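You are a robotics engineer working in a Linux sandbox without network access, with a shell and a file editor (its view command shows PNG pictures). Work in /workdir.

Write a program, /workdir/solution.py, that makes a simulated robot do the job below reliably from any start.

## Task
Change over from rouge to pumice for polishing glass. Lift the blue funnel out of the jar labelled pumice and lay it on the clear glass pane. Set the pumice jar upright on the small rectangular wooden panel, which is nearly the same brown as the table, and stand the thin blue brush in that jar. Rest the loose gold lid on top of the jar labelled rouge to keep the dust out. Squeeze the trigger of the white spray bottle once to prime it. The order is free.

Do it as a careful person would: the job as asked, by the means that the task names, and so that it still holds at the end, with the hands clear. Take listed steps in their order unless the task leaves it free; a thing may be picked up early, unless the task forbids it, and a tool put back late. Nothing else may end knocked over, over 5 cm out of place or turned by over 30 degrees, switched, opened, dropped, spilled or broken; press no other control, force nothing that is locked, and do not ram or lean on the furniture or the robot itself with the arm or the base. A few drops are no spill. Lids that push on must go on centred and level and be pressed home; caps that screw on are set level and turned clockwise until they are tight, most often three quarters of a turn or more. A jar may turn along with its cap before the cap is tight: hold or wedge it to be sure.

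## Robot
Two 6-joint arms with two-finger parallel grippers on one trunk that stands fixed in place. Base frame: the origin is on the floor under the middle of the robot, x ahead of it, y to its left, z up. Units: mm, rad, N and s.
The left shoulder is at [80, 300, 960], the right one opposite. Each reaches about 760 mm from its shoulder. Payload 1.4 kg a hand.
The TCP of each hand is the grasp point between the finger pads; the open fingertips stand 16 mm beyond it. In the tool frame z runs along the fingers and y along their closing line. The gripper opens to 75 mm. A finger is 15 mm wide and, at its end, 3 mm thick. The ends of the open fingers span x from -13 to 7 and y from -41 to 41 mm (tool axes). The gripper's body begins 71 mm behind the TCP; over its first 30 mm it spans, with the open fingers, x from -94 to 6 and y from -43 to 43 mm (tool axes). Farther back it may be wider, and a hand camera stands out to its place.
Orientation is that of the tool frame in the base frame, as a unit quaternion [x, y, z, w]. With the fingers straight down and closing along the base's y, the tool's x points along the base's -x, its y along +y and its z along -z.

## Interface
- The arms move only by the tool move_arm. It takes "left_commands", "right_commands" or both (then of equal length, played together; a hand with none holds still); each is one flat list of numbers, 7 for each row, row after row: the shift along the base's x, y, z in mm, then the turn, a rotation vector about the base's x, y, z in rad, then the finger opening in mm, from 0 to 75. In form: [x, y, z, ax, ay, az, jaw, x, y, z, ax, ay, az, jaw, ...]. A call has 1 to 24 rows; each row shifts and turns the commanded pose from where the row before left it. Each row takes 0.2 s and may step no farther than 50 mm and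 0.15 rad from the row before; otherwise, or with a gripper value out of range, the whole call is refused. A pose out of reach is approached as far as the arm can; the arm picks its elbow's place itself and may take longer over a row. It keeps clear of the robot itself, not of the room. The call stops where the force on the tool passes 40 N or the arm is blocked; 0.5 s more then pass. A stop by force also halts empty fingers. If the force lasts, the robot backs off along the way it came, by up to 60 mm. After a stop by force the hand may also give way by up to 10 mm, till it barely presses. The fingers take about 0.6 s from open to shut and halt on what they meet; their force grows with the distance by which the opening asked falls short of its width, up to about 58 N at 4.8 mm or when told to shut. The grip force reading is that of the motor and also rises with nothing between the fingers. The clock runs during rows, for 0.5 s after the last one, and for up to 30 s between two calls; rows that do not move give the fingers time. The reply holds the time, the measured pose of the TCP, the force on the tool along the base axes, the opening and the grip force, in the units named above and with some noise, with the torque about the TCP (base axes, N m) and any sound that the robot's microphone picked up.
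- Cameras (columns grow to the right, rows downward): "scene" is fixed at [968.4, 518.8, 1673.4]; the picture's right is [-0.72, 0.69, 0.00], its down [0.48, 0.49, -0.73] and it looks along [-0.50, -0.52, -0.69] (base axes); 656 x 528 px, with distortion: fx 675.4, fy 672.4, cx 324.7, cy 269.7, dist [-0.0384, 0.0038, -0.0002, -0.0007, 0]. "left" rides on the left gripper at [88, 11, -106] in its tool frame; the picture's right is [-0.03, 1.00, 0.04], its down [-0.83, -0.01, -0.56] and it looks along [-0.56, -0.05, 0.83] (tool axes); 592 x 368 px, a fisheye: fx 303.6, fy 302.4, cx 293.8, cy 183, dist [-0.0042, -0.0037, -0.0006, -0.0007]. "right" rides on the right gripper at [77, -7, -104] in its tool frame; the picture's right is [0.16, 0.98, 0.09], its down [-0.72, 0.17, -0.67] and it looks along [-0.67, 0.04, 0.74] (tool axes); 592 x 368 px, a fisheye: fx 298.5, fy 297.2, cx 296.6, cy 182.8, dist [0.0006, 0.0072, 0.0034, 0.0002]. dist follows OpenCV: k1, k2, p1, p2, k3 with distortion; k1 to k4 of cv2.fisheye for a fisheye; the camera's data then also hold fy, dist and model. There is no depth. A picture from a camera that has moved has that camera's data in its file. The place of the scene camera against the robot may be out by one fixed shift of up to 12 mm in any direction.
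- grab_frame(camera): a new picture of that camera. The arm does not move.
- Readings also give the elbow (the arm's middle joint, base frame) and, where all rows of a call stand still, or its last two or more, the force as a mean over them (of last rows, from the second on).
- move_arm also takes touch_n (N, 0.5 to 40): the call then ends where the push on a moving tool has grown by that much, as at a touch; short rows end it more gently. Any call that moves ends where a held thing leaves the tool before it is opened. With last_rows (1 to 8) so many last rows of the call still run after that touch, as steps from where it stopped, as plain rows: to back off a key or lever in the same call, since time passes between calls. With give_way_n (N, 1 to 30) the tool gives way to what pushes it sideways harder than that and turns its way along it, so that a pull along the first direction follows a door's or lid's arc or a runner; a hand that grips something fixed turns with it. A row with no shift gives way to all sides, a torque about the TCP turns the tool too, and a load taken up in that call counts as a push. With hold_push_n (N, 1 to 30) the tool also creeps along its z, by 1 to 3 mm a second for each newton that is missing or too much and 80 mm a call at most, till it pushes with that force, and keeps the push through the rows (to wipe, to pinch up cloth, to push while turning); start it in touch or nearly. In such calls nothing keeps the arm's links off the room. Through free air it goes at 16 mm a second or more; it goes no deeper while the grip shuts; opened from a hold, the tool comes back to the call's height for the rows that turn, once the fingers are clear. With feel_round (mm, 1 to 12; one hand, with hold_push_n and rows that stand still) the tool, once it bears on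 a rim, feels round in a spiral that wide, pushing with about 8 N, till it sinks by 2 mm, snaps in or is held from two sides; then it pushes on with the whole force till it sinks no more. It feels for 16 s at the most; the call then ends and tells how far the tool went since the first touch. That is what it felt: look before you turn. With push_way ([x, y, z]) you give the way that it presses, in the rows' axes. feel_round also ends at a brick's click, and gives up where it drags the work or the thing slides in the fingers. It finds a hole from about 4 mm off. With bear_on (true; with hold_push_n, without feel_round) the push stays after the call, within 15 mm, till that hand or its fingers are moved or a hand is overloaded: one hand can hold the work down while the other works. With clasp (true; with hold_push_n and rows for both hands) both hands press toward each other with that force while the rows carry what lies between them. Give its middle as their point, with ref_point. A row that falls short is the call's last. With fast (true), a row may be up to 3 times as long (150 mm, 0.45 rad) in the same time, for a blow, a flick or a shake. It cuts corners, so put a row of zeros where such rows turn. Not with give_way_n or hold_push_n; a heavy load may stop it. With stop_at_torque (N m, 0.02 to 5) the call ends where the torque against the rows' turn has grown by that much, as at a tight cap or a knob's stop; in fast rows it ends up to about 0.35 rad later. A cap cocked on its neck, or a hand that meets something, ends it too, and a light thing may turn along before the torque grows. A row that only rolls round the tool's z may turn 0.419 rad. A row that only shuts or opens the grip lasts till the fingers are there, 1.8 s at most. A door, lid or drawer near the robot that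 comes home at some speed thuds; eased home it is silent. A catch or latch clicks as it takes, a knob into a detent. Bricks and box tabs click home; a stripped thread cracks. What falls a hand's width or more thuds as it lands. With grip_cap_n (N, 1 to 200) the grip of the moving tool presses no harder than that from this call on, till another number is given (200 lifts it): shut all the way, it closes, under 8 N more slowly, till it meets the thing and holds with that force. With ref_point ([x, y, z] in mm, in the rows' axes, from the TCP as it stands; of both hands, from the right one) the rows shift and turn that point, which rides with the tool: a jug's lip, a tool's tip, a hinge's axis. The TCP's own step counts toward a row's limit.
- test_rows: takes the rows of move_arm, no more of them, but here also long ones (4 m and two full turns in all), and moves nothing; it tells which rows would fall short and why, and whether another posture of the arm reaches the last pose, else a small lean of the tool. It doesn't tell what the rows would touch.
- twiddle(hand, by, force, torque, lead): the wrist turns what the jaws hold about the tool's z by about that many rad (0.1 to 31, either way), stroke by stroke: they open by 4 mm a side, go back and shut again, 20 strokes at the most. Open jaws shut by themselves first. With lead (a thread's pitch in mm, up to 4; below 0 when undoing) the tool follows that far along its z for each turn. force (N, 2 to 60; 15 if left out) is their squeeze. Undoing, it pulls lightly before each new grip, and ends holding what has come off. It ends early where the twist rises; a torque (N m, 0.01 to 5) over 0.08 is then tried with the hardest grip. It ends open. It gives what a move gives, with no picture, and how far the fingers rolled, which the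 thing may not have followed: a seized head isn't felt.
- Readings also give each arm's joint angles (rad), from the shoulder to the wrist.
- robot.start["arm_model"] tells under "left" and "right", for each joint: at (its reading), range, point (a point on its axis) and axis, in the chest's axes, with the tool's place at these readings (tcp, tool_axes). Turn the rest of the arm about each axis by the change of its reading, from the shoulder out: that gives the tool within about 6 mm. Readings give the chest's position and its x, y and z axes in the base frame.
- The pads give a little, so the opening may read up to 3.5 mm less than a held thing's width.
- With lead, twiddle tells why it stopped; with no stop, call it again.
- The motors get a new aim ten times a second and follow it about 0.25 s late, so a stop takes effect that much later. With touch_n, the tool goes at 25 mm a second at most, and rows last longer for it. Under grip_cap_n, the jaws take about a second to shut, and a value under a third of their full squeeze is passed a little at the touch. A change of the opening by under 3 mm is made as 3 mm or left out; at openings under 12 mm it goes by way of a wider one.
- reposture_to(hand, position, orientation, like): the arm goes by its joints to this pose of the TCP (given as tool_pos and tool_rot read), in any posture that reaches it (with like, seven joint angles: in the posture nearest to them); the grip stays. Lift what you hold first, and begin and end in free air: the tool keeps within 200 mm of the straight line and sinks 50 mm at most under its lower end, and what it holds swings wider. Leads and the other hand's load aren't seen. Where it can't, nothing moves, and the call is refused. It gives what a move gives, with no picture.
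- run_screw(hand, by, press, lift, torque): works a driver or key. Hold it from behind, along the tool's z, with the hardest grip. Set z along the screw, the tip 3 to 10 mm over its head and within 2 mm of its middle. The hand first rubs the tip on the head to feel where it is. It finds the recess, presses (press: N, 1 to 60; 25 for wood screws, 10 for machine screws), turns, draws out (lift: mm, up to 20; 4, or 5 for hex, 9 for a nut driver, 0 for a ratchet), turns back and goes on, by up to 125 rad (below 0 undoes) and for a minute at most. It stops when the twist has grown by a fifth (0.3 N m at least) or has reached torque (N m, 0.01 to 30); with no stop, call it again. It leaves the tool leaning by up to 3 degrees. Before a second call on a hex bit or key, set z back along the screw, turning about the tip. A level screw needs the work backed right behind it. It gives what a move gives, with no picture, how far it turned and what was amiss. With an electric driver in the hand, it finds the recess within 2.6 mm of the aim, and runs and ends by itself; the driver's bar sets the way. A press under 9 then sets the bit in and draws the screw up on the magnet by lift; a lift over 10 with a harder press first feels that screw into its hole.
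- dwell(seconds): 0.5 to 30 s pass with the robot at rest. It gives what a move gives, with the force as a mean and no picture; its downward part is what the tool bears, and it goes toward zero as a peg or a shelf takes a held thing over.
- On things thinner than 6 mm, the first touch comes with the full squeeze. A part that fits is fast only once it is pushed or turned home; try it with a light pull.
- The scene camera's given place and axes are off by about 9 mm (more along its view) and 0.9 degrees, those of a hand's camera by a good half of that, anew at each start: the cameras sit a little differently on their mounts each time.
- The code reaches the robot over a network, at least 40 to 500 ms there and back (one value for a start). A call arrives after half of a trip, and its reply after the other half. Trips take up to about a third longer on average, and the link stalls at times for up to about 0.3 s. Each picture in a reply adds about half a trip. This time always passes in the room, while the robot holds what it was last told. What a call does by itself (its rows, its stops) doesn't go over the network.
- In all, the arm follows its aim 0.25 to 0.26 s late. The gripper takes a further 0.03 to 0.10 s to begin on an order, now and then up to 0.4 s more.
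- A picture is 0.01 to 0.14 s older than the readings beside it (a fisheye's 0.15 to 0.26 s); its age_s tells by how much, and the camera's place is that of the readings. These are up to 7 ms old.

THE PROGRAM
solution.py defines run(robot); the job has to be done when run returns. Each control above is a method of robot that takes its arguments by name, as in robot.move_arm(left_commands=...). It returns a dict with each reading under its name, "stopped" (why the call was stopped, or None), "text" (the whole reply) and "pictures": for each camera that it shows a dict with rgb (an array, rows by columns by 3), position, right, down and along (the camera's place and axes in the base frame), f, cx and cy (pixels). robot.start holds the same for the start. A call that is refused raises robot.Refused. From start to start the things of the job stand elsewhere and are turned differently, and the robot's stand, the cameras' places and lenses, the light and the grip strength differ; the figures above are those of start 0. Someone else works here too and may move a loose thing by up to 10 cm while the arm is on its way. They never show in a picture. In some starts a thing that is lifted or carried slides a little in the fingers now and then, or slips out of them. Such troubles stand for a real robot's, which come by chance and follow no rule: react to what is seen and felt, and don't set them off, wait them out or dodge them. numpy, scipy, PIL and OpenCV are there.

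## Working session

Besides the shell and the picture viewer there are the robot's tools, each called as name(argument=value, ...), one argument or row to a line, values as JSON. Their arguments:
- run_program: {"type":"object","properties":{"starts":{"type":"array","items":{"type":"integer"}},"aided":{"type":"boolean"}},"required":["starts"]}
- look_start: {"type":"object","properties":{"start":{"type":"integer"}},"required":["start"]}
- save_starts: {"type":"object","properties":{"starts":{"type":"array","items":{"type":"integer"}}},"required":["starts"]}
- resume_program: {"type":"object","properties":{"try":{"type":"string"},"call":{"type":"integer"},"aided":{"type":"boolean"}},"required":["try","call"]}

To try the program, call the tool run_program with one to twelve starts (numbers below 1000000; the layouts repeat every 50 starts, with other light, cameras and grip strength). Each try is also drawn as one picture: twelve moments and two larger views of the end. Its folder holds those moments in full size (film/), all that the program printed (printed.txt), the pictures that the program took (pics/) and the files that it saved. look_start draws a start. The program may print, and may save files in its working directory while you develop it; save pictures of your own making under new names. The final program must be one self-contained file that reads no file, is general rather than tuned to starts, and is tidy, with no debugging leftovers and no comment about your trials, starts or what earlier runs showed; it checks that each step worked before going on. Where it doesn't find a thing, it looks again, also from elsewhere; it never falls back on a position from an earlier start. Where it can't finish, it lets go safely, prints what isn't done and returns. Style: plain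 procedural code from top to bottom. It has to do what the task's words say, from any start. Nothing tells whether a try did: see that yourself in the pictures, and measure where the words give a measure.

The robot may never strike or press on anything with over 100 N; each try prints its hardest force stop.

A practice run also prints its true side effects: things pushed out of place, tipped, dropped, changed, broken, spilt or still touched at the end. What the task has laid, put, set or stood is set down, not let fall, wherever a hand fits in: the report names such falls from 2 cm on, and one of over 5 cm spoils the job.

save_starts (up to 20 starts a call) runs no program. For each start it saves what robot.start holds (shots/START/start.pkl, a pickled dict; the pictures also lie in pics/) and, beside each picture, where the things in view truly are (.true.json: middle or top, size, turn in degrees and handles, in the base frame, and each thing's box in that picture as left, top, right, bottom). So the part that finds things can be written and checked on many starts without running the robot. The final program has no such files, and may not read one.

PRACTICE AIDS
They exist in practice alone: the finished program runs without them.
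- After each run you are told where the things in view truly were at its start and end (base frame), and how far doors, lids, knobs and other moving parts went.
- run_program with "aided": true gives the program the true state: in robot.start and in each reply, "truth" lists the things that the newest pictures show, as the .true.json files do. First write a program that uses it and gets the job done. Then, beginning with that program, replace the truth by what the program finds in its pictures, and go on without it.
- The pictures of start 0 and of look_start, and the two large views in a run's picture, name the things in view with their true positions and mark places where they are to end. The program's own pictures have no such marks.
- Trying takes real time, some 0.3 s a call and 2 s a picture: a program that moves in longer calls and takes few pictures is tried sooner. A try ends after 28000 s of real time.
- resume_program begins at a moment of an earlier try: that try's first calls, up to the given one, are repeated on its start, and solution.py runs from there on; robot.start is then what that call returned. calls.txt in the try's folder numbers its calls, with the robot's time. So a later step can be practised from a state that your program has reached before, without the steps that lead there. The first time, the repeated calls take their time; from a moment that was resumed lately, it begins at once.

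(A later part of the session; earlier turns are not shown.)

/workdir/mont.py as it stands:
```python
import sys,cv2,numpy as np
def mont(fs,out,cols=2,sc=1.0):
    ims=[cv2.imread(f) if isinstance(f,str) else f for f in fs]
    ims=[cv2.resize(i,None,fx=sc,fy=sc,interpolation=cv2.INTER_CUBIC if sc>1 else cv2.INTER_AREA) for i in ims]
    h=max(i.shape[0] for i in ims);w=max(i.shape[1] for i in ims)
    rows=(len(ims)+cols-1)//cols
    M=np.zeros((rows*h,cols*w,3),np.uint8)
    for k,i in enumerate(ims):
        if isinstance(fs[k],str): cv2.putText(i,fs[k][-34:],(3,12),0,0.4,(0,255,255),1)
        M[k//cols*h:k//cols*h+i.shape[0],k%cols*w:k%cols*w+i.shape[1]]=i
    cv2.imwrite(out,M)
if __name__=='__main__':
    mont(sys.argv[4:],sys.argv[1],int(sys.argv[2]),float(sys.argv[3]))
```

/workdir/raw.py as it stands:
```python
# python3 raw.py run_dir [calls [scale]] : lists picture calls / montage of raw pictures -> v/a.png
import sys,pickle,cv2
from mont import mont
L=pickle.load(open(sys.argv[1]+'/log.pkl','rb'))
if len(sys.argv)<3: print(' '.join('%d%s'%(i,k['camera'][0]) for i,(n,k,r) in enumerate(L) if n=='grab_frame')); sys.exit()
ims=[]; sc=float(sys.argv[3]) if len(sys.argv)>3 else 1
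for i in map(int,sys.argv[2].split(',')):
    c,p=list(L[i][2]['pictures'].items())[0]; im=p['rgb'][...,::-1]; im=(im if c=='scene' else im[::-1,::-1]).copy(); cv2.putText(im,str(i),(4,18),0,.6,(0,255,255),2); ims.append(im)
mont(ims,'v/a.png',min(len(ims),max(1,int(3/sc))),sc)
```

run_program(
  starts=[2,4],
)

```text
start 2: the program ran to its end; ended at 315 s after 182 calls; force stops 0; side effects: none; picture: runs/007_start2/film.png
truly, at the start (base frame, mm): spray bottle trigger middle [598.0, -191.0, 1097.0], turned to -0.0 degrees (shut 0.0, open 20.0); funnel middle [586.0, 75.0, 960.0], turned -92.0 degrees; spare glass pane middle [788.0, 102.0, 874.0], turned -90.0 degrees; jar of pumice middle [586.0, 85.0, 911.0], turned -92.0 degrees; spare floor panel middle [670.0, 275.0, 877.0], turned -33.0 degrees; art brush middle [453.0, 329.0, 877.0], turned 104.0 degrees; lid middle [463.0, -184.0, 879.0], turned -69.0 degrees; jar of rouge middle [554.0, -46.0, 911.0], turned 82.0 degrees; spray bottle middle [587.0, -226.0, 1007.0], turned -107.0 degrees; spares drawer middle [608.0, 494.0, 733.0], slid to 0.0 (shut 0.0, open 330.0); open tin of wax middle [526.0, 647.0, 882.0], turned -92.0 degrees; cloth drawer middle [590.0, -46.0, 733.0], slid to 0.0 (shut 0.0, open 330.0); sponge middle [674.0, -71.0, 888.0]
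truly, at the end (base frame, mm): spray bottle trigger middle [591.0, -192.0, 1097.0], turned to -0.0 degrees (shut 0.0, open 20.0); funnel middle [776.0, 91.0, 939.0], turned -86.0 degrees; spare glass pane middle [788.0, 102.0, 874.0], turned -90.0 degrees; jar of pumice middle [658.0, 277.0, 921.0], turned -69.0 degrees; spare floor panel middle [670.0, 275.0, 877.0], turned -33.0 degrees; art brush middle [683.0, 272.0, 987.0], turned 170.0 degrees; lid middle [550.0, -48.0, 949.0], turned -58.0 degrees; jar of rouge middle [550.0, -48.0, 911.0], turned 82.0 degrees; spray bottle middle [584.0, -228.0, 1007.0], turned -100.0 degrees; open tin of wax middle [526.0, 647.0, 882.0], turned -92.0 degrees
truly, parts that move: spray bottle trigger turns from 0 (shut) to 20 (open) degrees: -0 at the start, -0 to 20 on the way, -0 at the end; spares drawer slides from 0 (shut) to 330 (open) mm: 0 at the start, 0 to 0 on the way, 0 at the end; cloth drawer slides from 0 (shut) to 330 (open) mm: 0 at the start, 0 to 0 on the way, 0 at the end; model lamp switch turns from 0 (shut) to 48 (open) degrees: 48 at the start, 48 to 48 on the way, 48 at the end; zero button slides from 0 (shut) to 4 (open) mm: -0 at the start, -0 to -0 on the way, -0 at the end; stop button slides from 0 (shut) to 4 (open) mm: -0 at the start, -0 to -0 on the way, -0 at the end; speed dial turns from 0 (shut) to 90 (open) degrees: 0 at the start, 0 to 0 on the way, 0 at the end; start button slides from 0 (shut) to 4 (open) mm: -0 at the start, -0 to -0 on the way, -0 at the end

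start 4: the program ran to its end; ended at 298 s after 211 calls; force stops 0; side effects: none; picture: runs/007_start4/film.png
truly, at the start (base frame, mm): spray bottle trigger middle [636.0, -224.0, 1114.0], turned to -0.0 degrees (shut 0.0, open 20.0); funnel middle [598.0, 61.0, 977.0], turned -92.0 degrees; spare glass pane middle [794.0, 70.0, 891.0], turned -148.0 degrees; jar of pumice middle [599.0, 71.0, 928.0], turned -92.0 degrees; spare floor panel middle [719.0, 251.0, 894.0], turned 103.0 degrees; art brush middle [503.0, 171.0, 894.0], turned 3.0 degrees; lid middle [457.0, -206.0, 896.0], turned -129.0 degrees; jar of rouge middle [461.0, -91.0, 928.0], turned -116.0 degrees; spray bottle middle [608.0, -247.0, 1024.0], turned -141.0 degrees; rubber stamp middle [633.0, -342.0, 928.0], turned -59.0 degrees; spares drawer middle [624.0, 480.0, 750.0], slid to 0.0 (shut 0.0, open 330.0); cloth drawer middle [601.0, -59.0, 750.0], slid to 0.0 (shut 0.0, open 330.0); open tin of wax middle [543.0, 634.0, 899.0], turned -92.0 degrees
truly, at the end (base frame, mm): spray bottle trigger middle [621.0, -219.0, 1114.0], turned to -0.0 degrees (shut 0.0, open 20.0); funnel middle [784.0, 59.0, 956.0], turned -89.0 degrees; spare glass pane middle [794.0, 70.0, 891.0], turned -148.0 degrees; jar of pumice middle [724.0, 248.0, 938.0], turned -75.0 degrees; spare floor panel middle [719.0, 251.0, 894.0], turned 103.0 degrees; art brush middle [750.0, 241.0, 1004.0], turned -12.0 degrees; lid middle [461.0, -91.0, 966.0], turned -116.0 degrees; jar of rouge middle [461.0, -91.0, 928.0], turned -116.0 degrees; spray bottle middle [601.0, -250.0, 1024.0], turned -122.0 degrees
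truly, parts that move: spray bottle trigger turns from 0 (shut) to 20 (open) degrees: -0 at the start, -0 to 20 on the way, -0 at the end; spares drawer slides from 0 (shut) to 330 (open) mm: 0 at the start, 0 to 0 on the way, 0 at the end; cloth drawer slides from 0 (shut) to 330 (open) mm: 0 at the start, 0 to 0 on the way, 0 at the end; model lamp switch turns from 0 (shut) to 48 (open) degrees: 48 at the start, 48 to 48 on the way, 48 at the end; zero button slides from 0 (shut) to 4 (open) mm: -0 at the start, -0 to -0 on the way, -0 at the end; stop button slides from 0 (shut) to 4 (open) mm: -0 at the start, -0 to -0 on the way, -0 at the end; speed dial turns from 0 (shut) to 90 (open) degrees: 0 at the start, 0 to 0 on the way, 0 at the end; start button slides from 0 (shut) to 4 (open) mm: -0 at the start, -0 to -0 on the way, -0 at the end
```

```bash
cd /workdir; cp dev.py runs/007_start4/dev.py; cat runs/007_start4/dbg.txt; python3 raw.py runs/007_start4
```

```text
cat: runs/007_start4/dbg.txt: No such file or directory
Traceback (most recent call last):
  File "/workdir/raw.py", line 4, in <module>
    L=pickle.load(open(sys.argv[1]+'/log.pkl','rb'))
                  ~~~~^^^^^^^^^^^^^^^^^^^^^^^^^^^^^
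FileNotFoundError: [Errno 2] No such file or directory: 'runs/007_start4/log.pkl'
```

View /workdir/runs/007_start4/film.png

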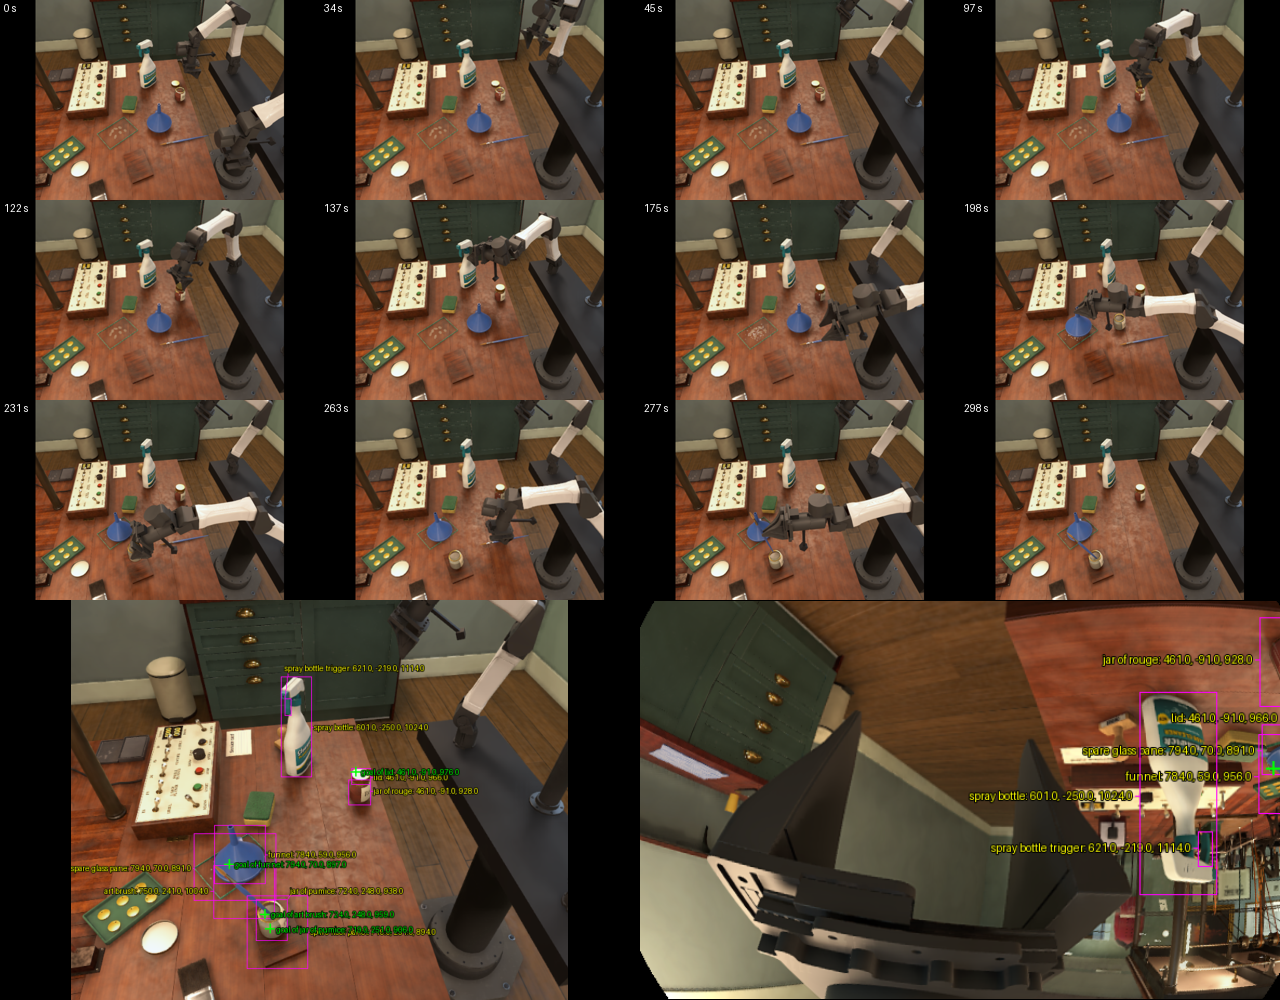

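```bash
cd /workdir; ls; ls -R runs/007_start4 | head -60; wc -l src/*; cat build.sh
```

```text
armerr.py
armerr2.py
build.sh
cam.py
data.py
dead.py
dead2.py
dev.py
ex1.py
ex2.py
ex3.py
ex4.py
ex_common.py
fitfinger.py
fitshape.py
geoms.pkl
kin.py
mont.py
mounts.pkl
pics
poses.pkl
raw.py
replay.py
runs
shape.pkl
shots
solution.py
src
start0
sv.sh
t3.py
t4.py
truebelief.pkl
tv.py
tv2.py
v
vis0.py
runs/007_start4:
calls.txt
dev.py
film
film.png
pics
printed.txt
solution.py

runs/007_start4/film:
00_0s.png
01_34s.png
02_45s.png
03_97s.png
04_122s.png
05_137s.png
06_175s.png
07_198s.png
08_231s.png
09_263s.png
10_277s.png
11_298s.png

runs/007_start4/pics:
000_left.json
000_left.png
000_right.json
000_right.png
000_scene.json
000_scene.png
004_left.json
004_left.png
007_left.json
007_left.png
009_right.json
009_right.png
011_right.json
011_right.png
015_left.json
015_left.png
020_right.json
020_right.png
023_scene.json
023_scene.png
026_right.json
026_right.png
028_right.json
028_right.png
041_right.json
041_right.png
050_right.json
050_right.png
090_right.json
090_right.png
091_scene.json
091_scene.png
093_right.json
093_right.png
094_scene.json
094_scene.png
  120 src/a_base.py
  107 src/b_shapes.py
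  370 src/c_vision.py
  178 src/d_motion.py
   96 src/e_look.py
  312 src/f_job.py
   44 src/z_dev.py
 1227 total
cd /workdir
if [ "$1" = dev ]; then cat src/[a-f]_*.py src/z_dev.py > solution.py; cp solution.py dev.py
else cat src/[a-f]_*.py | grep -v '^ *DEBUG(' > solution.py; fi
python3 -c "import ast;ast.parse(open('solution.py').read())"; wc -l solution.py
```

```bash
cd /workdir; cat src/a_base.py src/b_shapes.py
```

```text
"""Change over from rouge to pumice: funnel to the pane, jar to the panel, brush in, lid on, one squeeze.

Every thing is known by its outline. One Kalman filter holds the places of the things together with the errors of
the cameras and of the arms, and each picture refines it. Units are mm, rad and N. A pose is a 4 x 4 matrix.
"""
from itertools import product
from types import SimpleNamespace

import cv2
import numpy as np
from scipy.spatial import cKDTree
from scipy.spatial.transform import Rotation

HANDS = {'left': 1, 'right': -1}
UP = np.array([0.0, 0.0, 1.0])


# ---------------------------------------------------------------- geometry

def length(v):
    return np.linalg.norm(v, axis=-1)


def unit(v):
    v = np.asarray(v, float)
    return v / np.maximum(length(v), 1e-12)[..., None]


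def pose(shift=(0, 0, 0), turn=(0, 0, 0)):
    result = np.eye(4)
    result[:3, :3] = cv2.Rodrigues(np.array(turn, float))[0]
    result[:3, 3] = shift
    return result


def carry(frame, points):
    return np.asarray(points, float) @ frame[:3, :3].T + frame[:3, 3]


def difference(start, end):
    """The shift and the rotation vector that lead from one pose to another, in base axes."""
    return np.r_[end[:3, 3] - start[:3, 3], Rotation.from_matrix(end[:3, :3] @ start[:3, :3].T).as_rotvec()]


def advance(start, step):
    result = pose(turn=step[3:]) @ start
    result[:3, 3] = start[:3, 3] + step[:3]
    return result


def tool_at(point, heading, pitch):
    """A tool pose whose fingers lean from straight down by pitch, towards heading, and close level."""
    return pose(point, heading * UP) @ pose(turn=(0, np.pi - pitch, 0))


def bearing(v):
    return np.arctan2(v[1], v[0])


# ---------------------------------------------------------------- the arms
# Joints are: yaw, shoulder (from upright), elbow (from straight), wrist pitch, swing and roll.

def read_arm(model, chest):
    points, axes = np.array(model['point']) + chest, unit(model['axis'])
    tool = pose(np.array(model['tcp']) + chest)
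    tool[:3, :3] = np.array(model['tool_axes']).T
    wrist = points[6] + axes[6] * ((points[5] - points[6]) @ axes[6])
    links = np.diff([points[1], points[3], points[4], wrist], axis=0)
    arm = SimpleNamespace(base=np.r_[points[0, :2], points[1, 2]], links=length(links),
                          offset=(points[1] - points[0]) @ np.cross(axes[1], UP),
                          wrist=carry(np.linalg.inv(tool), wrist))
    used = [0, 1, 3, 4, 5, 6]
    sense = np.sign((axes[used] * [UP, axes[1], axes[1], axes[1], np.cross(links[2], axes[1]), tool[:3, 2]]).sum(1))
    limits = (np.array(model['range']).T - model['at'])[:, used] * sense + inverse(arm, tool)
    arm.low, arm.high = limits.min(0) + 0.02, limits.max(0) - 0.02
    arm.low[2] = 0.1
    return arm


def inverse(arm, tool):
    """The joints for a tool pose. The elbow comes out straight where the pose is out of reach."""
    reach = carry(tool, arm.wrist) - arm.base
    yaw = bearing(reach)
    x, y, z = (pose(turn=-yaw * UP) @ tool)[:3, :3].T
    pitch = (np.arctan2(z[0], z[2]) + 1) % (2 * np.pi) - 1
    under = np.array([np.cos(pitch), 0, -np.sin(pitch)])
    upper, fore, last = arm.links
    out, up = length(reach[:2]) - arm.offset - last * np.sin(pitch), reach[2] - last * np.cos(pitch)
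    elbow = np.arccos(np.clip((out ** 2 + up ** 2 - upper ** 2 - fore ** 2) / (2 * upper * fore), -1, 1))
    shoulder = np.arctan2(out, up) - np.arctan2(fore * np.sin(elbow), upper + fore * np.cos(elbow))
    return np.array([yaw, shoulder, elbow, pitch - shoulder - elbow, np.arcsin(np.clip(z[1], -1, 1)),
                     np.arctan2(-y @ under, x @ under)])


def skeleton(arm, joints):
    """Where the elbow, the end of the forearm and the wrist are."""
    ahead = np.array([np.cos(joints[0]), np.sin(joints[0]), 0])
    slopes = np.cumsum(joints[1:4])[:, None]
    links = arm.links[:, None] * (np.sin(slopes) * ahead + np.cos(slopes) * UP)
    return arm.base + arm.offset * ahead + np.cumsum(links, axis=0)


def forward(arm, joints):
    return (pose(skeleton(arm, joints)[2], joints[0] * UP) @ pose(turn=(0, joints[1:4].sum(), 0))
            @ pose(turn=(-joints[4], 0, 0)) @ pose(turn=joints[5] * UP) @ pose(-arm.wrist))


def within_reach(arm, joints):
    return bool(np.all((joints >= arm.low) & (joints <= arm.high)))


def arm_errors(arm, errors, joints):
    """What the motors don't read: the joints' offsets and sag, and the misplacement of the arm's foot."""
    elbow, fore, wrist = np.cumsum(arm.links * np.sin(np.cumsum(joints[1:4]))) / 1000
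    hand = wrist + 0.046 * np.sin(joints[1:4].sum()) - 0.044 * np.cos(joints[1:4].sum())
    load = 1.2 * (hand - np.array([0, elbow, fore])) + [1.1 * elbow + 0.5 * fore, 0.5 * (fore - elbow), 0]
    shift = errors[9:12] + [240 * errors[3], -70 * errors[4], 0]
    return errors[:6] + np.r_[0, errors[6:9] * load, 0, 0], pose(arm.base + shift, errors[12:]) @ pose(-arm.base)


# ---------------------------------------------------------------- the shapes
# A kind of edge is told by how the picture changes from outside to inside, and by the colour inside.
# Columns 0 to 3 weigh the change: of light either way, to more light, to green from red, to blue from green.
# Columns 4 to 6 weigh the same two tints inside, plus a constant. Column 7 is how well the shape is known.

BLUE, GOLD, FOLD, GREEN, TEAL, WHITE, WOOD, GREY, GLASS, UNSEEN = range(10)
EDGE_KINDS = np.float32([[0.3, 0, 0.4, 1, 0, 25, 2, 0.2],
                         [0.6, 0.1, 0.6, -1.2, 0, -18, -3.6, 0.1],
                         [0.8, 0.2, 0, 0, 0, 0, 9, 0.4],
                         [0.15, 0, 1.5, 0, 20, -20, 3, 0.5],
                         [0.3, 0, 1, 0, 15, 0, 2, 0.4],
                         [0.4, 0.4, 0.5, 0, 10, 10, 7, 1],
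                         [1.6, 0, 0, 0, -24, 12, -1.8, 0.3],
                         [0.6, -0.2, 0.6, 0, 0, 0, 9, 0.1],
                         [1, 0, 0.3, 0, 0, 0, 9, 1.5]])


def loft(rings, kind, fold=(0, UNSEEN), spacing=4):
    """Samples of the edges of the surface through some rings.

    A row holds the point, the piece of edge, the normals of its two faces, its kind as part of the outline
    and its kind where both faces are in view. fold gives the ring that shows in the latter way, and its kind.
    """
    ring = np.asarray(rings, float)
    onward = np.roll(ring, -1, 1)
    faces = unit(np.cross(onward[1:] - ring[:-1], ring[1:] - onward[:-1]))
    edges = []
    for i, j in np.ndindex(faces.shape[:2]):
        if faces[i, j] @ faces[i, j - 1] < 0.99999:
            edges.append((ring[i, j], ring[i + 1, j], faces[i, j], faces[i, j - 1], UNSEEN))
        if i and (ring[i + 1, j] - ring[i, j]) @ faces[i - 1, j] < 0:
            edges.append((ring[i, j], onward[i, j], faces[i, j], faces[i - 1, j], fold[1] if i == fold[0] else UNSEEN))
    samples = []
    for a, b, face, other, shows in edges:
        n = max(1, round(length(b - a) / spacing))
        samples += [[*(a + (b - a) * (k + 0.5) / n), *((b - a) / n), *face, *other, kind, shows] for k in range(n)]
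    return np.array(samples)


def lathe(profile, kind, sides=36, **options):
    """A round part from (radius, z) pairs, or an oval one from (x radius, y radius, z)."""
    a = np.arange(sides) * 2 * np.pi / sides
    return loft([np.c_[p[0] * np.cos(a), p[-2] * np.sin(a), np.full(sides, p[-1])] for p in profile], kind, **options)


def oblong(profile, kind, **options):
    return loft([[(x, y, z), (-x, y, z), (-x, -y, z), (x, -y, z)] for x, y, z in profile], kind, **options)


def slab(corners, half_width, kind):
    """A part of even width along y, from its (x, z) corners."""
    corners = np.array(corners, float)
    along = unit(np.roll(corners, -1, 0) - corners) + unit(corners - np.roll(corners, 1, 0))
    inset = corners + 0.1 * along[:, ::-1] * [-1, 1]
    rings = zip((inset, corners, corners, inset), np.array([1, 1, -1, -1]) * half_width)
    return loft([np.insert(ring, 1, y, axis=1) for ring, y in rings], kind, spacing=2.5)


def shape(*parts):
    """The edges that can be seen, and a thin cloud of points on each part for keeping clear of it."""
    edges = np.concatenate(parts)
    clouds = [part[np.unique(np.round(part[:, :3] / 8), axis=0, return_index=True)[1], :3] for part in parts]
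    return SimpleNamespace(edges=edges[edges[:, 12] != UNSEEN], parts=clouds, cloud=np.concatenate(clouds),
                           middle=(edges[:, :3].min(0) + edges[:, :3].max(0)) / 2)


JAR = shape(lathe([(21.6 + 2.2 * np.cos(a), 62.6 + 1.6 * np.sin(a)) for a in np.arange(10) * np.pi / 4], GOLD),
            lathe([(28.1, 8), (28.1, 48)], GLASS),
            lathe([(0, 0), (27, 0), (28, 55), (21, 62), (21, 78), (0, 78)], UNSEEN))
SHAPES = {
    'funnel': shape(lathe([(0, 0), (57.7, 0), (57.7, 5.7), (8.2, 72.7)], BLUE),
                    lathe([(8.2, 72.7), (5.9, 124.2), (0, 124.2)], BLUE, 16)),
    'rouge jar': JAR,
    'pumice jar': JAR,
    'lid': shape(lathe([(0, 0), (23.6, 0), (23.6, 14), (0, 14)], GOLD, fold=(2, FOLD))),
    # Only the ends of the handle and the ferrule tell where the brush lies along its length, so they count manifold.
    'brush': shape(lathe([(2.3, -112.3), (3.3, -70), (4.1, -25), (5, 20), (4.2, 52)], BLUE, 12),
                   lathe([(0, -112.3), (2.3, -112.3), (2.3, -112.2)], BLUE, 8).repeat(7, 0),
                   lathe([(4.2, 52), (4.2, 52.1), (0, 52.1)], BLUE, 8).repeat(7, 0),
                   lathe([(3.9, 54), (3.3, 80)], WHITE, 12).repeat(2, 0),
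                   lathe([(3.3, 80), (4, 92), (1, 112)], UNSEEN, 12)),
    'pane': shape(oblong([(72, 52.2, 0), (76.2, 56.4, 0), (76.2, 56.4, 4.3), (72, 52.2, 4.3), (72, 52.2, 0),
                          (76.2, 56.4, 0)], GREEN, spacing=7)),
    'panel': shape(oblong([(0, 0, 0), (64.6, 42.4, 0), (64.6, 42.4, 8.8), (0, 0, 8.8)], WOOD, fold=(2, FOLD))),
    'bottle': shape(lathe([(0, 0, 0), (51, 26.6, 0), (53.9, 29.6, 6), (54.4, 32.4, 50), (54.5, 31.9, 95),
                           (48.6, 29, 114), (37.6, 23.5, 134), (25.9, 21, 156)], WHITE, spacing=7),
                    lathe([(25.9, 21, 156), (17.4, 171), (13.9, 183), (13.9, 203)], WHITE, spacing=7),
                    lathe([(15.75, 205.2), (15.8, 205.4), (15.8, 221.5)], TEAL, 24, spacing=2.5, fold=(1, TEAL)),
                    slab([(38.9, 199), (42.8, 199), (45.8, 218.2), (39.8, 239.5), (31.3, 239.5), (40.5, 218.2)],
                         6.1, TEAL),
                    slab([(43.4, 248.8), (56.4, 248.8), (56.4, 264.2), (43.4, 264.2)], 6.7, TEAL),
                    slab([(-33.6, 222.4), (-15.1, 233.8), (10, 235.7), (43.4, 245), (43.4, 267), (-22.4, 263.5),
                          (-31.4, 256.8), (-39.7, 227.6)], 10.8, WHITE)),
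}
FINGER = loft([[(front, thick, z), (back, thick, z), (back, 0, z), (front, 0, z)] for front, back, thick, z in [
    (7.9, -45.4, 17.6, -40), (7.6, -39, 14.5, -32), (7, -28, 7.3, -14), (6.5, -19.3, 4.8, 0), (6.1, -9.2, 3, 12),
    (6, -5.2, 2.3, 16), (1, 0, 1, 16.01)]], GREY, spacing=3)


def finger_edges(gap):
    one = FINGER.copy()
    one[:, 1] += gap / 2 + 0.7
    other = one.copy()
    other[:, 1:12:3] *= -1
    return np.r_[one, other]
```

```bash
cd /workdir; cat src/c_vision.py
```

```text
# ---------------------------------------------------------------- the estimate
# A thing has ten entries: its place, a small turn, its size and its nominal turn. They count from the table top,
# or from the tool while it is held. A belief is a pair of all entries and their covariance.

ARM_DOUBT = np.r_[np.radians([0.5, 0.15, 0.35, 3, 2.1, 1.8, 0.25, 0.45, 1.6]), 3, 3, 3, np.radians([0.35, 0.35, 0.2])]
DOUBTS = {'table': [20], 'scene': [8, 8, 11, 0.013, 0.013, 0.013], 'left arm': ARM_DOUBT, 'right arm': ARM_DOUBT,
          **{hand: [4.5, 4.5, 4.5, 0.006, 0.006, 0.006] for hand in HANDS}, **{name: [0] * 10 for name in SHAPES}}
ENDS = np.cumsum([len(doubt) for doubt in DOUBTS.values()])
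ENTRIES = {key: np.arange(end - len(DOUBTS[key]), end) for key, end in zip(DOUBTS, ENDS)}
USUAL_SAG = np.radians([0.35, 0.25, 1.5])
TABLE_UNDER_CHEST = 80
SEEN = 0.4
FLAT = ('pane', 'panel')
LYING = pose(4.7 * UP, (0, np.pi / 2, 0))
HEADINGS = {'bottle': np.arange(0, 360, 18), 'brush': np.arange(0, 360, 5),
            'pane': np.arange(0, 180, 6), 'panel': np.arange(0, 180, 6)}


def first_belief(chest):
    x = np.zeros(ENDS[-1])
    x[0] = chest[2] - TABLE_UNDER_CHEST
    for hand in HANDS:
        x[ENTRIES[hand + ' arm'][6:9]] = USUAL_SAG
    return x, np.diag(np.concatenate(list(DOUBTS.values())) ** 2)


def believe(belief, name, place, doubt):
    """The belief with one thing put anew at a place."""
    x, cov, at = belief[0].copy(), belief[1].copy(), ENTRIES[name]
    x[at] = np.r_[place[:3, 3], 0, 0, 0, 0, Rotation.from_matrix(place[:3, :3]).as_rotvec()]
    cov[at] = cov[:, at] = 0
    cov[at[:7], at[:7]] = np.r_[doubt, 0.012] ** 2
    return x, cov


def loosen(w, name, doubt):
    at = ENTRIES[name][:len(doubt)]
    w.belief[1][at, at] += np.square(doubt)


def true_tool(w, x, hand, joints):
    offsets, foot = arm_errors(w.arms[hand], x[ENTRIES[hand + ' arm']], joints)
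    return foot @ forward(w.arms[hand], joints + offsets)


def own_place(x, name):
    entries = x[ENTRIES[name]]
    return pose(entries[:3], entries[3:6]) @ pose(turn=entries[7:])


def true_place(w, x, name, joints):
    if name in HANDS:
        return true_tool(w, x, name, joints[name])
    if name in w.held:
        return true_place(w, x, w.held[name], joints) @ own_place(x, name)
    return pose(x[0] * UP) @ own_place(x, name)


def where(w, name):
    """The present pose of a thing or of a hand."""
    return true_place(w, w.belief[0], name, w.joints)


def table_height(w):
    return w.belief[0][0]


def true_camera(w, x, picture):
    errors = x[ENTRIES[picture.camera]]
    mount = w.mounts[picture.camera] @ pose(errors[:3], errors[3:])
    return true_place(w, x, picture.camera, picture.joints) @ mount if picture.camera in HANDS else mount


def seen_from(w, x, picture, name):
    """What takes the points of a thing to the camera's frame."""
    size = 1 if name in HANDS else 1 + x[ENTRIES[name][6]]
    return np.linalg.inv(true_camera(w, x, picture)) @ true_place(w, x, name, picture.joints) * [size, size, size, 1]


def arm_balls(w, hand, joints, gap):
    """Balls (x, y, z, radius) that cover a hand and its arm. The first six cover the ends of the fingers."""
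    balls = np.array([[x, side * (gap / 2 + y), z, radius] for x, y, z, radius in [
        (-2, 2, 8, 8), (-3, 3, -6, 10), (-16, 3, -8, 8), (-5, 6, -24, 13), (-24, 6, -26, 11), (-7, 11, -50, 17),
        (-36, 10, -52, 17), (-62, 8, -66, 15), (-82, 6, -74, 16)] for side in (-1, 1)]
        + [[-44, 0, -100, 44], [-44, 0, -130, 34], [-44, 0, -165, 36], [-10, 38, -80, 20], [-10, -38, -80, 20],
           [-10, 0, -82, 19], [-76, 38, -80, 20], [-76, -38, -80, 20], [55, 0, -112, 14], [25, 0, -116, 14],
           [*carry(w.mounts[hand], [0, 0, -8]), 19]])
    tool = true_tool(w, w.belief[0], hand, joints)
    balls[:, :3] = carry(tool, balls[:, :3])
    elbow, fore, wrist = skeleton(w.arms[hand], joints)
    motor = wrist + 62 * np.cross(unit(wrist - fore), [-np.sin(joints[0]), np.cos(joints[0]), 0])
    return np.r_[balls, np.c_[np.r_[[motor], np.linspace(fore, elbow, 5)], np.full(6, 42)]]


# ---------------------------------------------------------------- pictures

def given_camera(data):
    camera = pose(data['position'])
    camera[:3, :3] = Rotation.from_matrix(np.c_[data['right'], data['down'], data['along']]).as_matrix()
    return camera


def take_picture(w, camera, reply=None):
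    data = (reply or w.robot.grab_frame(camera=camera))['pictures'][camera]
    if camera in HANDS:
        w.joints[camera] = inverse(w.arms[camera], given_camera(data) @ np.linalg.inv(w.mounts[camera]))
    rgb = cv2.GaussianBlur(np.float32(data['rgb']), (0, 0), 0.6)
    channels = np.dstack([1.3 * np.log(rgb @ np.float32([0.3, 0.59, 0.11]) + 40), np.diff(np.log(rgb + 14))])
    return SimpleNamespace(camera=camera, joints=dict(w.joints), gaps=dict(w.gaps), channels=channels, maps={},
                           focal=np.float32([data['f'], data.get('fy', data['f'])]),
                           centre=np.float32([data['cx'], data['cy']]), last=np.array(rgb.shape[1::-1]) - 1,
                           dist=np.float32(data.get('dist', [0] * 5)), fisheye=data.get('model') == 'fisheye')


def project(picture, points):
    """Pixels of points that are given in the camera's frame."""
    x, y, z, k = points[..., 0], points[..., 1], points[..., 2], picture.dist
    if picture.fisheye:
        r = np.sqrt(x * x + y * y) + 1e-6
        angle = np.arctan2(r, z)
        s = angle * angle
        scale = angle * (1 + s * (k[0] + s * (k[1] + s * (k[2] + s * k[3]))) * (s < 2)) / r
        x, y = x * scale, y * scale
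    else:
        x, y = np.clip(x / np.maximum(z, 1), -1, 1), np.clip(y / np.maximum(z, 1), -1, 1)
        s = x * x + y * y
        scale = 1 + s * (k[0] + s * (k[1] + s * k[4])) + 2 * (k[2] * y + k[3] * x)
        x, y = x * scale + k[3] * s, y * scale + k[2] * s
    return np.stack([x * picture.focal[0] + picture.centre[0], y * picture.focal[1] + picture.centre[1]], -1)


def nearest_pixel(picture, pixels):
    return tuple(np.clip(pixels[..., i] + 0.5, 0, picture.last[i]).astype(np.int32) for i in (1, 0))


def hidden_part(w, x, picture, name=None):
    """A mask of where the picture's rim, the robot or, given a thing's name, other things hide the view."""
    to_camera = np.linalg.inv(true_camera(w, x, picture))
    mask = np.pad(np.zeros(picture.last[::-1] - 3, np.uint8), 2, constant_values=1)
    clouds = []
    for hand in HANDS:
        if hand != picture.camera:
            balls = arm_balls(w, hand, picture.joints[hand], picture.gaps[hand])
            round_ = unit([p for p in product((-1, 0, 1), repeat=3) if any(p)])
            clouds += [carry(to_camera, ball[:3] + ball[3] * round_) for ball in balls]
        elif hand != name:
            finger = np.array([(7, 0, 17), (7, 4, 17), (-6, 0, 17), (-20, 0, 0), (9, 23, -50), (9, 24, -66),
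                               (-75, 0, -66), (-75, 24, -66), (9, 0, -66)]) + [0, picture.gaps[hand] / 2 + 0.5, 0]
            palm = list(product((8, -90), (-60, -30, 0, 30, 60), (-60, -100)))
            clouds += [carry(seen_from(w, x, picture, hand), part) for part in (finger, finger * [1, -1, 1], palm)]
    if name in SHAPES:
        views = {other: seen_from(w, x, picture, other) for other in {name, *w.known}}
        depths = {other: length(carry(view, SHAPES[other].middle)) + 1e4 * (other in FLAT)
                  for other, view in views.items()}
        clouds += [carry(views[other], part) for other in views for part in SHAPES[other].parts
                   if depths[other] < min(depths[name], 1e4)]
    for cloud in clouds:
        if cloud[:, 2].min() > 0:
            cv2.fillConvexPoly(mask, cv2.convexHull(np.int32(project(picture, cloud) + 0.5)), 1)
    return cv2.dilate(mask, np.ones((5, 5))) > 0


def outline(picture, edges, view, hidden=None):
    """The samples of a shape that show as edges, with their pixels and outward normals."""
    to_eye = np.linalg.inv(view)[:3, 3] - edges[:, :3]
    first, second = np.einsum('ij,ij->i', to_eye, edges[:, 6:9]) > 0, np.einsum('ij,ij->i', to_eye, edges[:, 9:12]) > 0
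    folds = first & second & (edges[:, 13] != UNSEEN)
    shown = folds | (first != second)
    edges, folds = edges[shown], folds[shown]
    outward = edges[:, 9:12] + np.where(folds, -1, 1)[:, None] * edges[:, 6:9]
    pixels, along, out = project(picture, carry(view, edges[:, :3] + np.array([0 * outward, edges[:, 3:6], outward]) / 10))
    normals = unit((along - pixels)[:, ::-1] * [1, -1])
    normals *= np.sign((normals * (out - pixels)).sum(1))[:, None]
    weights = np.minimum(10 * length(along - pixels), 6) / 6
    clear = np.ones(len(edges), bool) if hidden is None else ~hidden[nearest_pixel(picture, pixels)]
    return SimpleNamespace(points=edges[clear, :3], pixels=pixels[clear], normals=normals[clear], weights=weights[clear],
                           kinds=np.where(folds, edges[:, 13], edges[:, 12]).astype(int)[clear],
                           share=weights[clear].sum() / (weights.sum() + 1e-9))


def colour_fit(kinds, channels):
    return 0.3 + 0.7 / (1 + np.exp(-np.clip((kinds[..., 4:6] * channels[..., 1:]).sum(-1) + kinds[..., 6], -9, 9)))


def edge_maps(w, picture, kind):
    """For each of 16 directions, how strong an edge of this kind lies near each pixel."""
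    if kind not in picture.maps:
        gx, gy = (cv2.Sobel(picture.channels, -1, *order, scale=0.25) for order in ((1, 0), (0, 1)))
        light_x, light_y = gx[..., 0] * EDGE_KINDS[kind, 0], gy[..., 0] * EDGE_KINDS[kind, 0]
        tint_x, tint_y = gx @ EDGE_KINDS[kind, 1:4], gy @ EDGE_KINDS[kind, 1:4]
        colour = 255 * cv2.dilate(colour_fit(EDGE_KINDS[kind], picture.channels), np.ones((3, 3)))
        maps = []
        for c, s in np.float32([(np.cos(a), np.sin(a)) for a in np.arange(16) * np.pi / 8]):
            step = (np.abs(light_x * c + light_y * s) - np.abs(light_x * s - light_y * c)
                    - tint_x * c - tint_y * s - np.abs(tint_x * s - tint_y * c) / 2)
            step = np.maximum(step, 0) ** 2
            maps.append(cv2.blur(cv2.dilate(np.uint8(colour * step / (step + 0.01)), np.ones((5, 5))), (3, 3)))
        picture.maps[kind] = np.where(hidden_part(w, w.belief[0], picture), np.uint8(70), maps)
    return picture.maps[kind]


def match(w, picture, line, view, shifts, samples):
    """How well the outline lies on edges, from 0 to 1, for each shift of the thing in the camera's frame."""
    total = np.cumsum(line.weights)
    chosen = np.searchsorted(total, (np.arange(samples) + 0.5) / samples * total[-1])
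    points = np.float32(carry(view, line.points[chosen]))[:, None] + np.float32(shifts)
    rows, columns = nearest_pixel(picture, project(picture, points))
    directions = np.round(bearing(line.normals[chosen].T) * 8 / np.pi).astype(int) % 16
    score = np.zeros(len(shifts))
    for kind in set(line.kinds[chosen]):
        own = line.kinds[chosen] == kind
        score += edge_maps(w, picture, kind)[directions[own, None], rows[own], columns[own]].sum(0)
    return score / (255 * samples)


def nearest_edges(picture, line, reach):
    """How far along its normal the best edge lies from each sample of the outline, and how distinct it is."""
    steps = np.arange(-reach - 1, reach + 1.1, 0.5)
    across = (line.normals[:, ::-1] * [1, -1])[:, None]
    centres = line.pixels[:, None] + line.normals[:, None] * steps[:, None]
    values = sum(cv2.remap(picture.channels, np.float32(centres + side * across), None, cv2.INTER_LINEAR,
                           borderMode=cv2.BORDER_REPLICATE) for side in (-1.2, 0, 1.2)) / 3
    change, kinds = values[:, :-4] - values[:, 4:], EDGE_KINDS[line.kinds][:, None]
    edge = np.maximum(kinds[..., 0] * np.abs(change[..., 0]) + (kinds[..., 1:4] * change).sum(-1), 0)
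    before, here, after, steps = edge[:, :-2], edge[:, 1:-1], edge[:, 2:], steps[3:-3]
    peaks = here * ((here >= before) & (here > after))
    best = np.arange(len(edge)), (peaks / (peaks + 0.15) * np.exp(-(steps / reach) ** 2)).argmax(1)
    fine = np.clip((before - after)[best] / np.minimum((before - 2 * here + after)[best], -1e-6), -1, 1) / 4
    colour = colour_fit(kinds[:, 0], values[best])
    return steps[best[1]] + fine, colour * peaks[best] ** 2 / (peaks[best] ** 2 + 0.01)


def edge_equations(picture, line, view, reach):
    """Normal equations for the twelve numbers of the view, and the share of the outline that lies on edges."""
    offsets, distinct = nearest_edges(picture, line, reach)
    points = carry(view, line.points)
    slopes = ((project(picture, points + 0.01 * np.eye(3)[:, None]) - line.pixels) * line.normals).sum(-1).T * 100
    noise = np.hypot(0.8, EDGE_KINDS[line.kinds, 7] * length(slopes))
    scale = np.maximum(noise, reach / 3.5)
    weights = line.weights * distinct / (scale ** 2 + offsets ** 2)
    # The last four columns are errors of this one sighting: a shift of the thing and a swelling of its outline.
    rows = np.c_[(slopes[:, :, None] * np.c_[line.points, np.ones(len(points))][:, None]).reshape(-1, 12),
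                 slopes * (0.3 + 0.0012 * length(view[:3, 3])), np.full(len(points), 0.3)]
    matrix, vector = rows.T @ (rows * weights[:, None]), rows.T @ (offsets * weights)
    gain = matrix[:12, 12:] @ np.linalg.inv(matrix[12:, 12:] + np.eye(4))
    score = (line.weights * distinct) @ np.exp(-(offsets / noise) ** 2 / 4) / line.weights.sum()
    return matrix[:12, :12] - gain @ matrix[12:, :12], vector[:12] - gain @ vector[12:], score


def likely_shifts(w, picture, line, view, view_cov):
    """Searches as far as the thing's place is in doubt for the few shifts at which its outline matches best."""
    centre = np.kron(np.eye(3), np.r_[line.points.mean(0), 1])
    middle = carry(view, line.points.mean(0))
    cov = centre @ view_cov @ centre.T + np.eye(3) * (1.5 + 0.003 * length(middle)) ** 2
    axes = np.linalg.svd(middle[None])[2]
    motion = project(picture, carry(view, line.points) + axes[:, None]) - line.pixels
    steps = 1.5 / np.sqrt(np.mean((motion * line.normals).sum(-1) ** 2 + 0.1 * length(motion) ** 2, axis=1))
    counts = np.minimum(3.5 * np.sqrt(np.diag(axes @ cov @ axes.T)) / steps + 0.5, [12, 30, 30]).astype(int)
    shifts = (np.indices(2 * counts + 1).reshape(3, -1).T - counts) * steps @ axes
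    surprise = ((shifts @ np.linalg.inv(cov)) * shifts).sum(1)
    shifts, surprise = shifts[surprise < 16], surprise[surprise < 16]
    scores = match(w, picture, line, view, shifts, 70) - 0.006 * surprise
    enough, chosen = scores.max() - 0.12, []
    while len(chosen) < 4 and scores.max() > enough:
        chosen.append(shifts[scores.argmax()])
        scores[length((shifts - chosen[-1]) @ axes.T / steps) < 2.5] = -1
    return chosen


def sight(w, belief, picture, name):
    """Fits a thing, or a hand's own fingers, to a picture.

    Gives the belief after it, how well the outline matched and what share of the outline is in view.
    """
    prior, cov = belief
    edges = finger_edges(picture.gaps[name]) if name in HANDS else SHAPES[name].edges
    hidden = hidden_part(w, prior, picture, name)
    first_view = seen_from(w, prior, picture, name)
    line = outline(picture, edges, first_view, hidden)
    if line.share < 0.25 or len(line.points) < 12:
        return belief, 0, 0
    keys = {'table', name, picture.camera, picture.camera + ' arm', w.held.get(name, '') + ' arm'} & set(ENTRIES)
    slopes = np.zeros((12, len(prior)))
    for i in np.concatenate([ENTRIES[key] for key in keys]):
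        nudged = prior + 1e-5 * (np.arange(len(prior)) == i)
        slopes[:, i] = (seen_from(w, nudged, picture, name) - first_view)[:3].ravel() * 1e5
    view_cov = slopes @ cov @ slopes.T
    best = belief, 0, line.share
    for shift in likely_shifts(w, picture, line, first_view, view_cov):
        x, expected, view = prior, first_view, pose(shift) @ first_view
        for reach in (7, 6, 5, 4, 3, 3, 3):
            line = outline(picture, edges, view, hidden)
            if line.share < 0.2 or len(line.points) < 10:
                break
            matrix, vector, score = edge_equations(picture, line, view, reach)
            damping = np.linalg.inv(np.eye(12) + matrix @ view_cov)
            pull = damping @ (vector + matrix @ ((view - expected)[:3].ravel() + slopes @ (x - prior)))
            x = prior + cov @ (slopes.T @ pull)
            view = expected = seen_from(w, x, picture, name)
        else:
            score -= 0.006 * max(pull @ view_cov @ pull - 6, 0)
            if score > best[1]:
                shrink = cov @ slopes.T @ damping @ matrix @ (slopes @ cov)
                best = (x, cov - (shrink + shrink.T) / 2), score, line.share
    return best


def candidates(w, picture, name, rest, centre, radius):
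    """The few places round a centre at which a thing, resting in a given way, best matches one picture."""
    to_camera = np.linalg.inv(true_camera(w, w.belief[0], picture)) @ pose(table_height(w) * UP)
    within = np.c_[(np.indices((14, 14)).reshape(2, -1).T - 6.5) * 5, np.zeros(196)]
    found = []
    for tile in product(np.arange(-10, 11) * 70, np.arange(-10, 11) * 70, [0]):
        spot = np.r_[centre[:2], 0] + tile
        from_arm = min(length((spot - arm.base)[:2]) for arm in w.arms.values())
        if length(tile) > radius or spot[0] < 280 or from_arm > (850 if name in (*FLAT, 'funnel') else 720):
            continue
        pixel = project(picture, carry(to_camera, spot + carry(rest, SHAPES[name].middle)))
        if np.any(np.abs(pixel - picture.centre) > picture.centre + 40):
            continue
        for heading in np.radians(headings(name, rest)):
            place = pose(spot, heading * UP) @ rest
            line = outline(picture, SHAPES[name].edges, to_camera @ place)
            if len(line.points):
                scores = match(w, picture, line, to_camera @ place, within @ to_camera[:3, :3].T, 45)
                found.append((scores.max(), pose(within[scores.argmax()]) @ place))
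    places = []
    for _, place in sorted(found, key=lambda entry: -entry[0]):
        if len(places) < 4 and all(length(difference(place, other) * [1, 1, 1, 15, 15, 15]) > 25 for other in places):
            places.append(place)
    return places


def headings(name, rest):
    return HEADINGS.get(name, [0] if abs(rest[2, 2]) > 0.99 else np.arange(0, 360, 10))


def weigh(w, belief, pictures, name):
    """Fits a thing to several pictures. Gives the belief after it and how far they speak for or against it."""
    support = 0
    for picture in pictures:
        fitted, score, share = sight(w, belief, picture, name)
        support += share * max(score - SEEN, -0.2)
        if score > SEEN:
            belief = fitted
        if support < -0.25:
            break
    return belief, support


def locate(w, pictures, name, rests, centre, radius, to_beat):
    """Searches pictures for a thing, and takes the best place if its support beats a given one. Gives the support."""
    best, best_support = None, to_beat
    twins = [where(w, other)[:2, 3] for other in w.known if other != name and SHAPES[other] is SHAPES[name]]
    for picture, rest in product(pictures, rests):
        lean, height = (0.03, 3) if name == 'funnel' or name in w.handled else (0.003, 0.3)
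        doubt = [12, 12, height, lean, lean, 0.15 * (len(headings(name, rest)) > 1)]
        for place in candidates(w, picture, name, rest, centre, radius):
            in_order = sorted(pictures, key=lambda other: other is not picture)
            belief, support = weigh(w, believe(w.belief, name, place, doubt), in_order, name)
            DEBUG('cand', name, belief, support)
            if support > best_support and all(length(own_place(belief[0], name)[:2, 3] - twin) > 40 for twin in twins):
                best, best_support = belief, support
    if best is None:
        return 0
    w.belief = best
    w.known.add(name)
    return best_support
```

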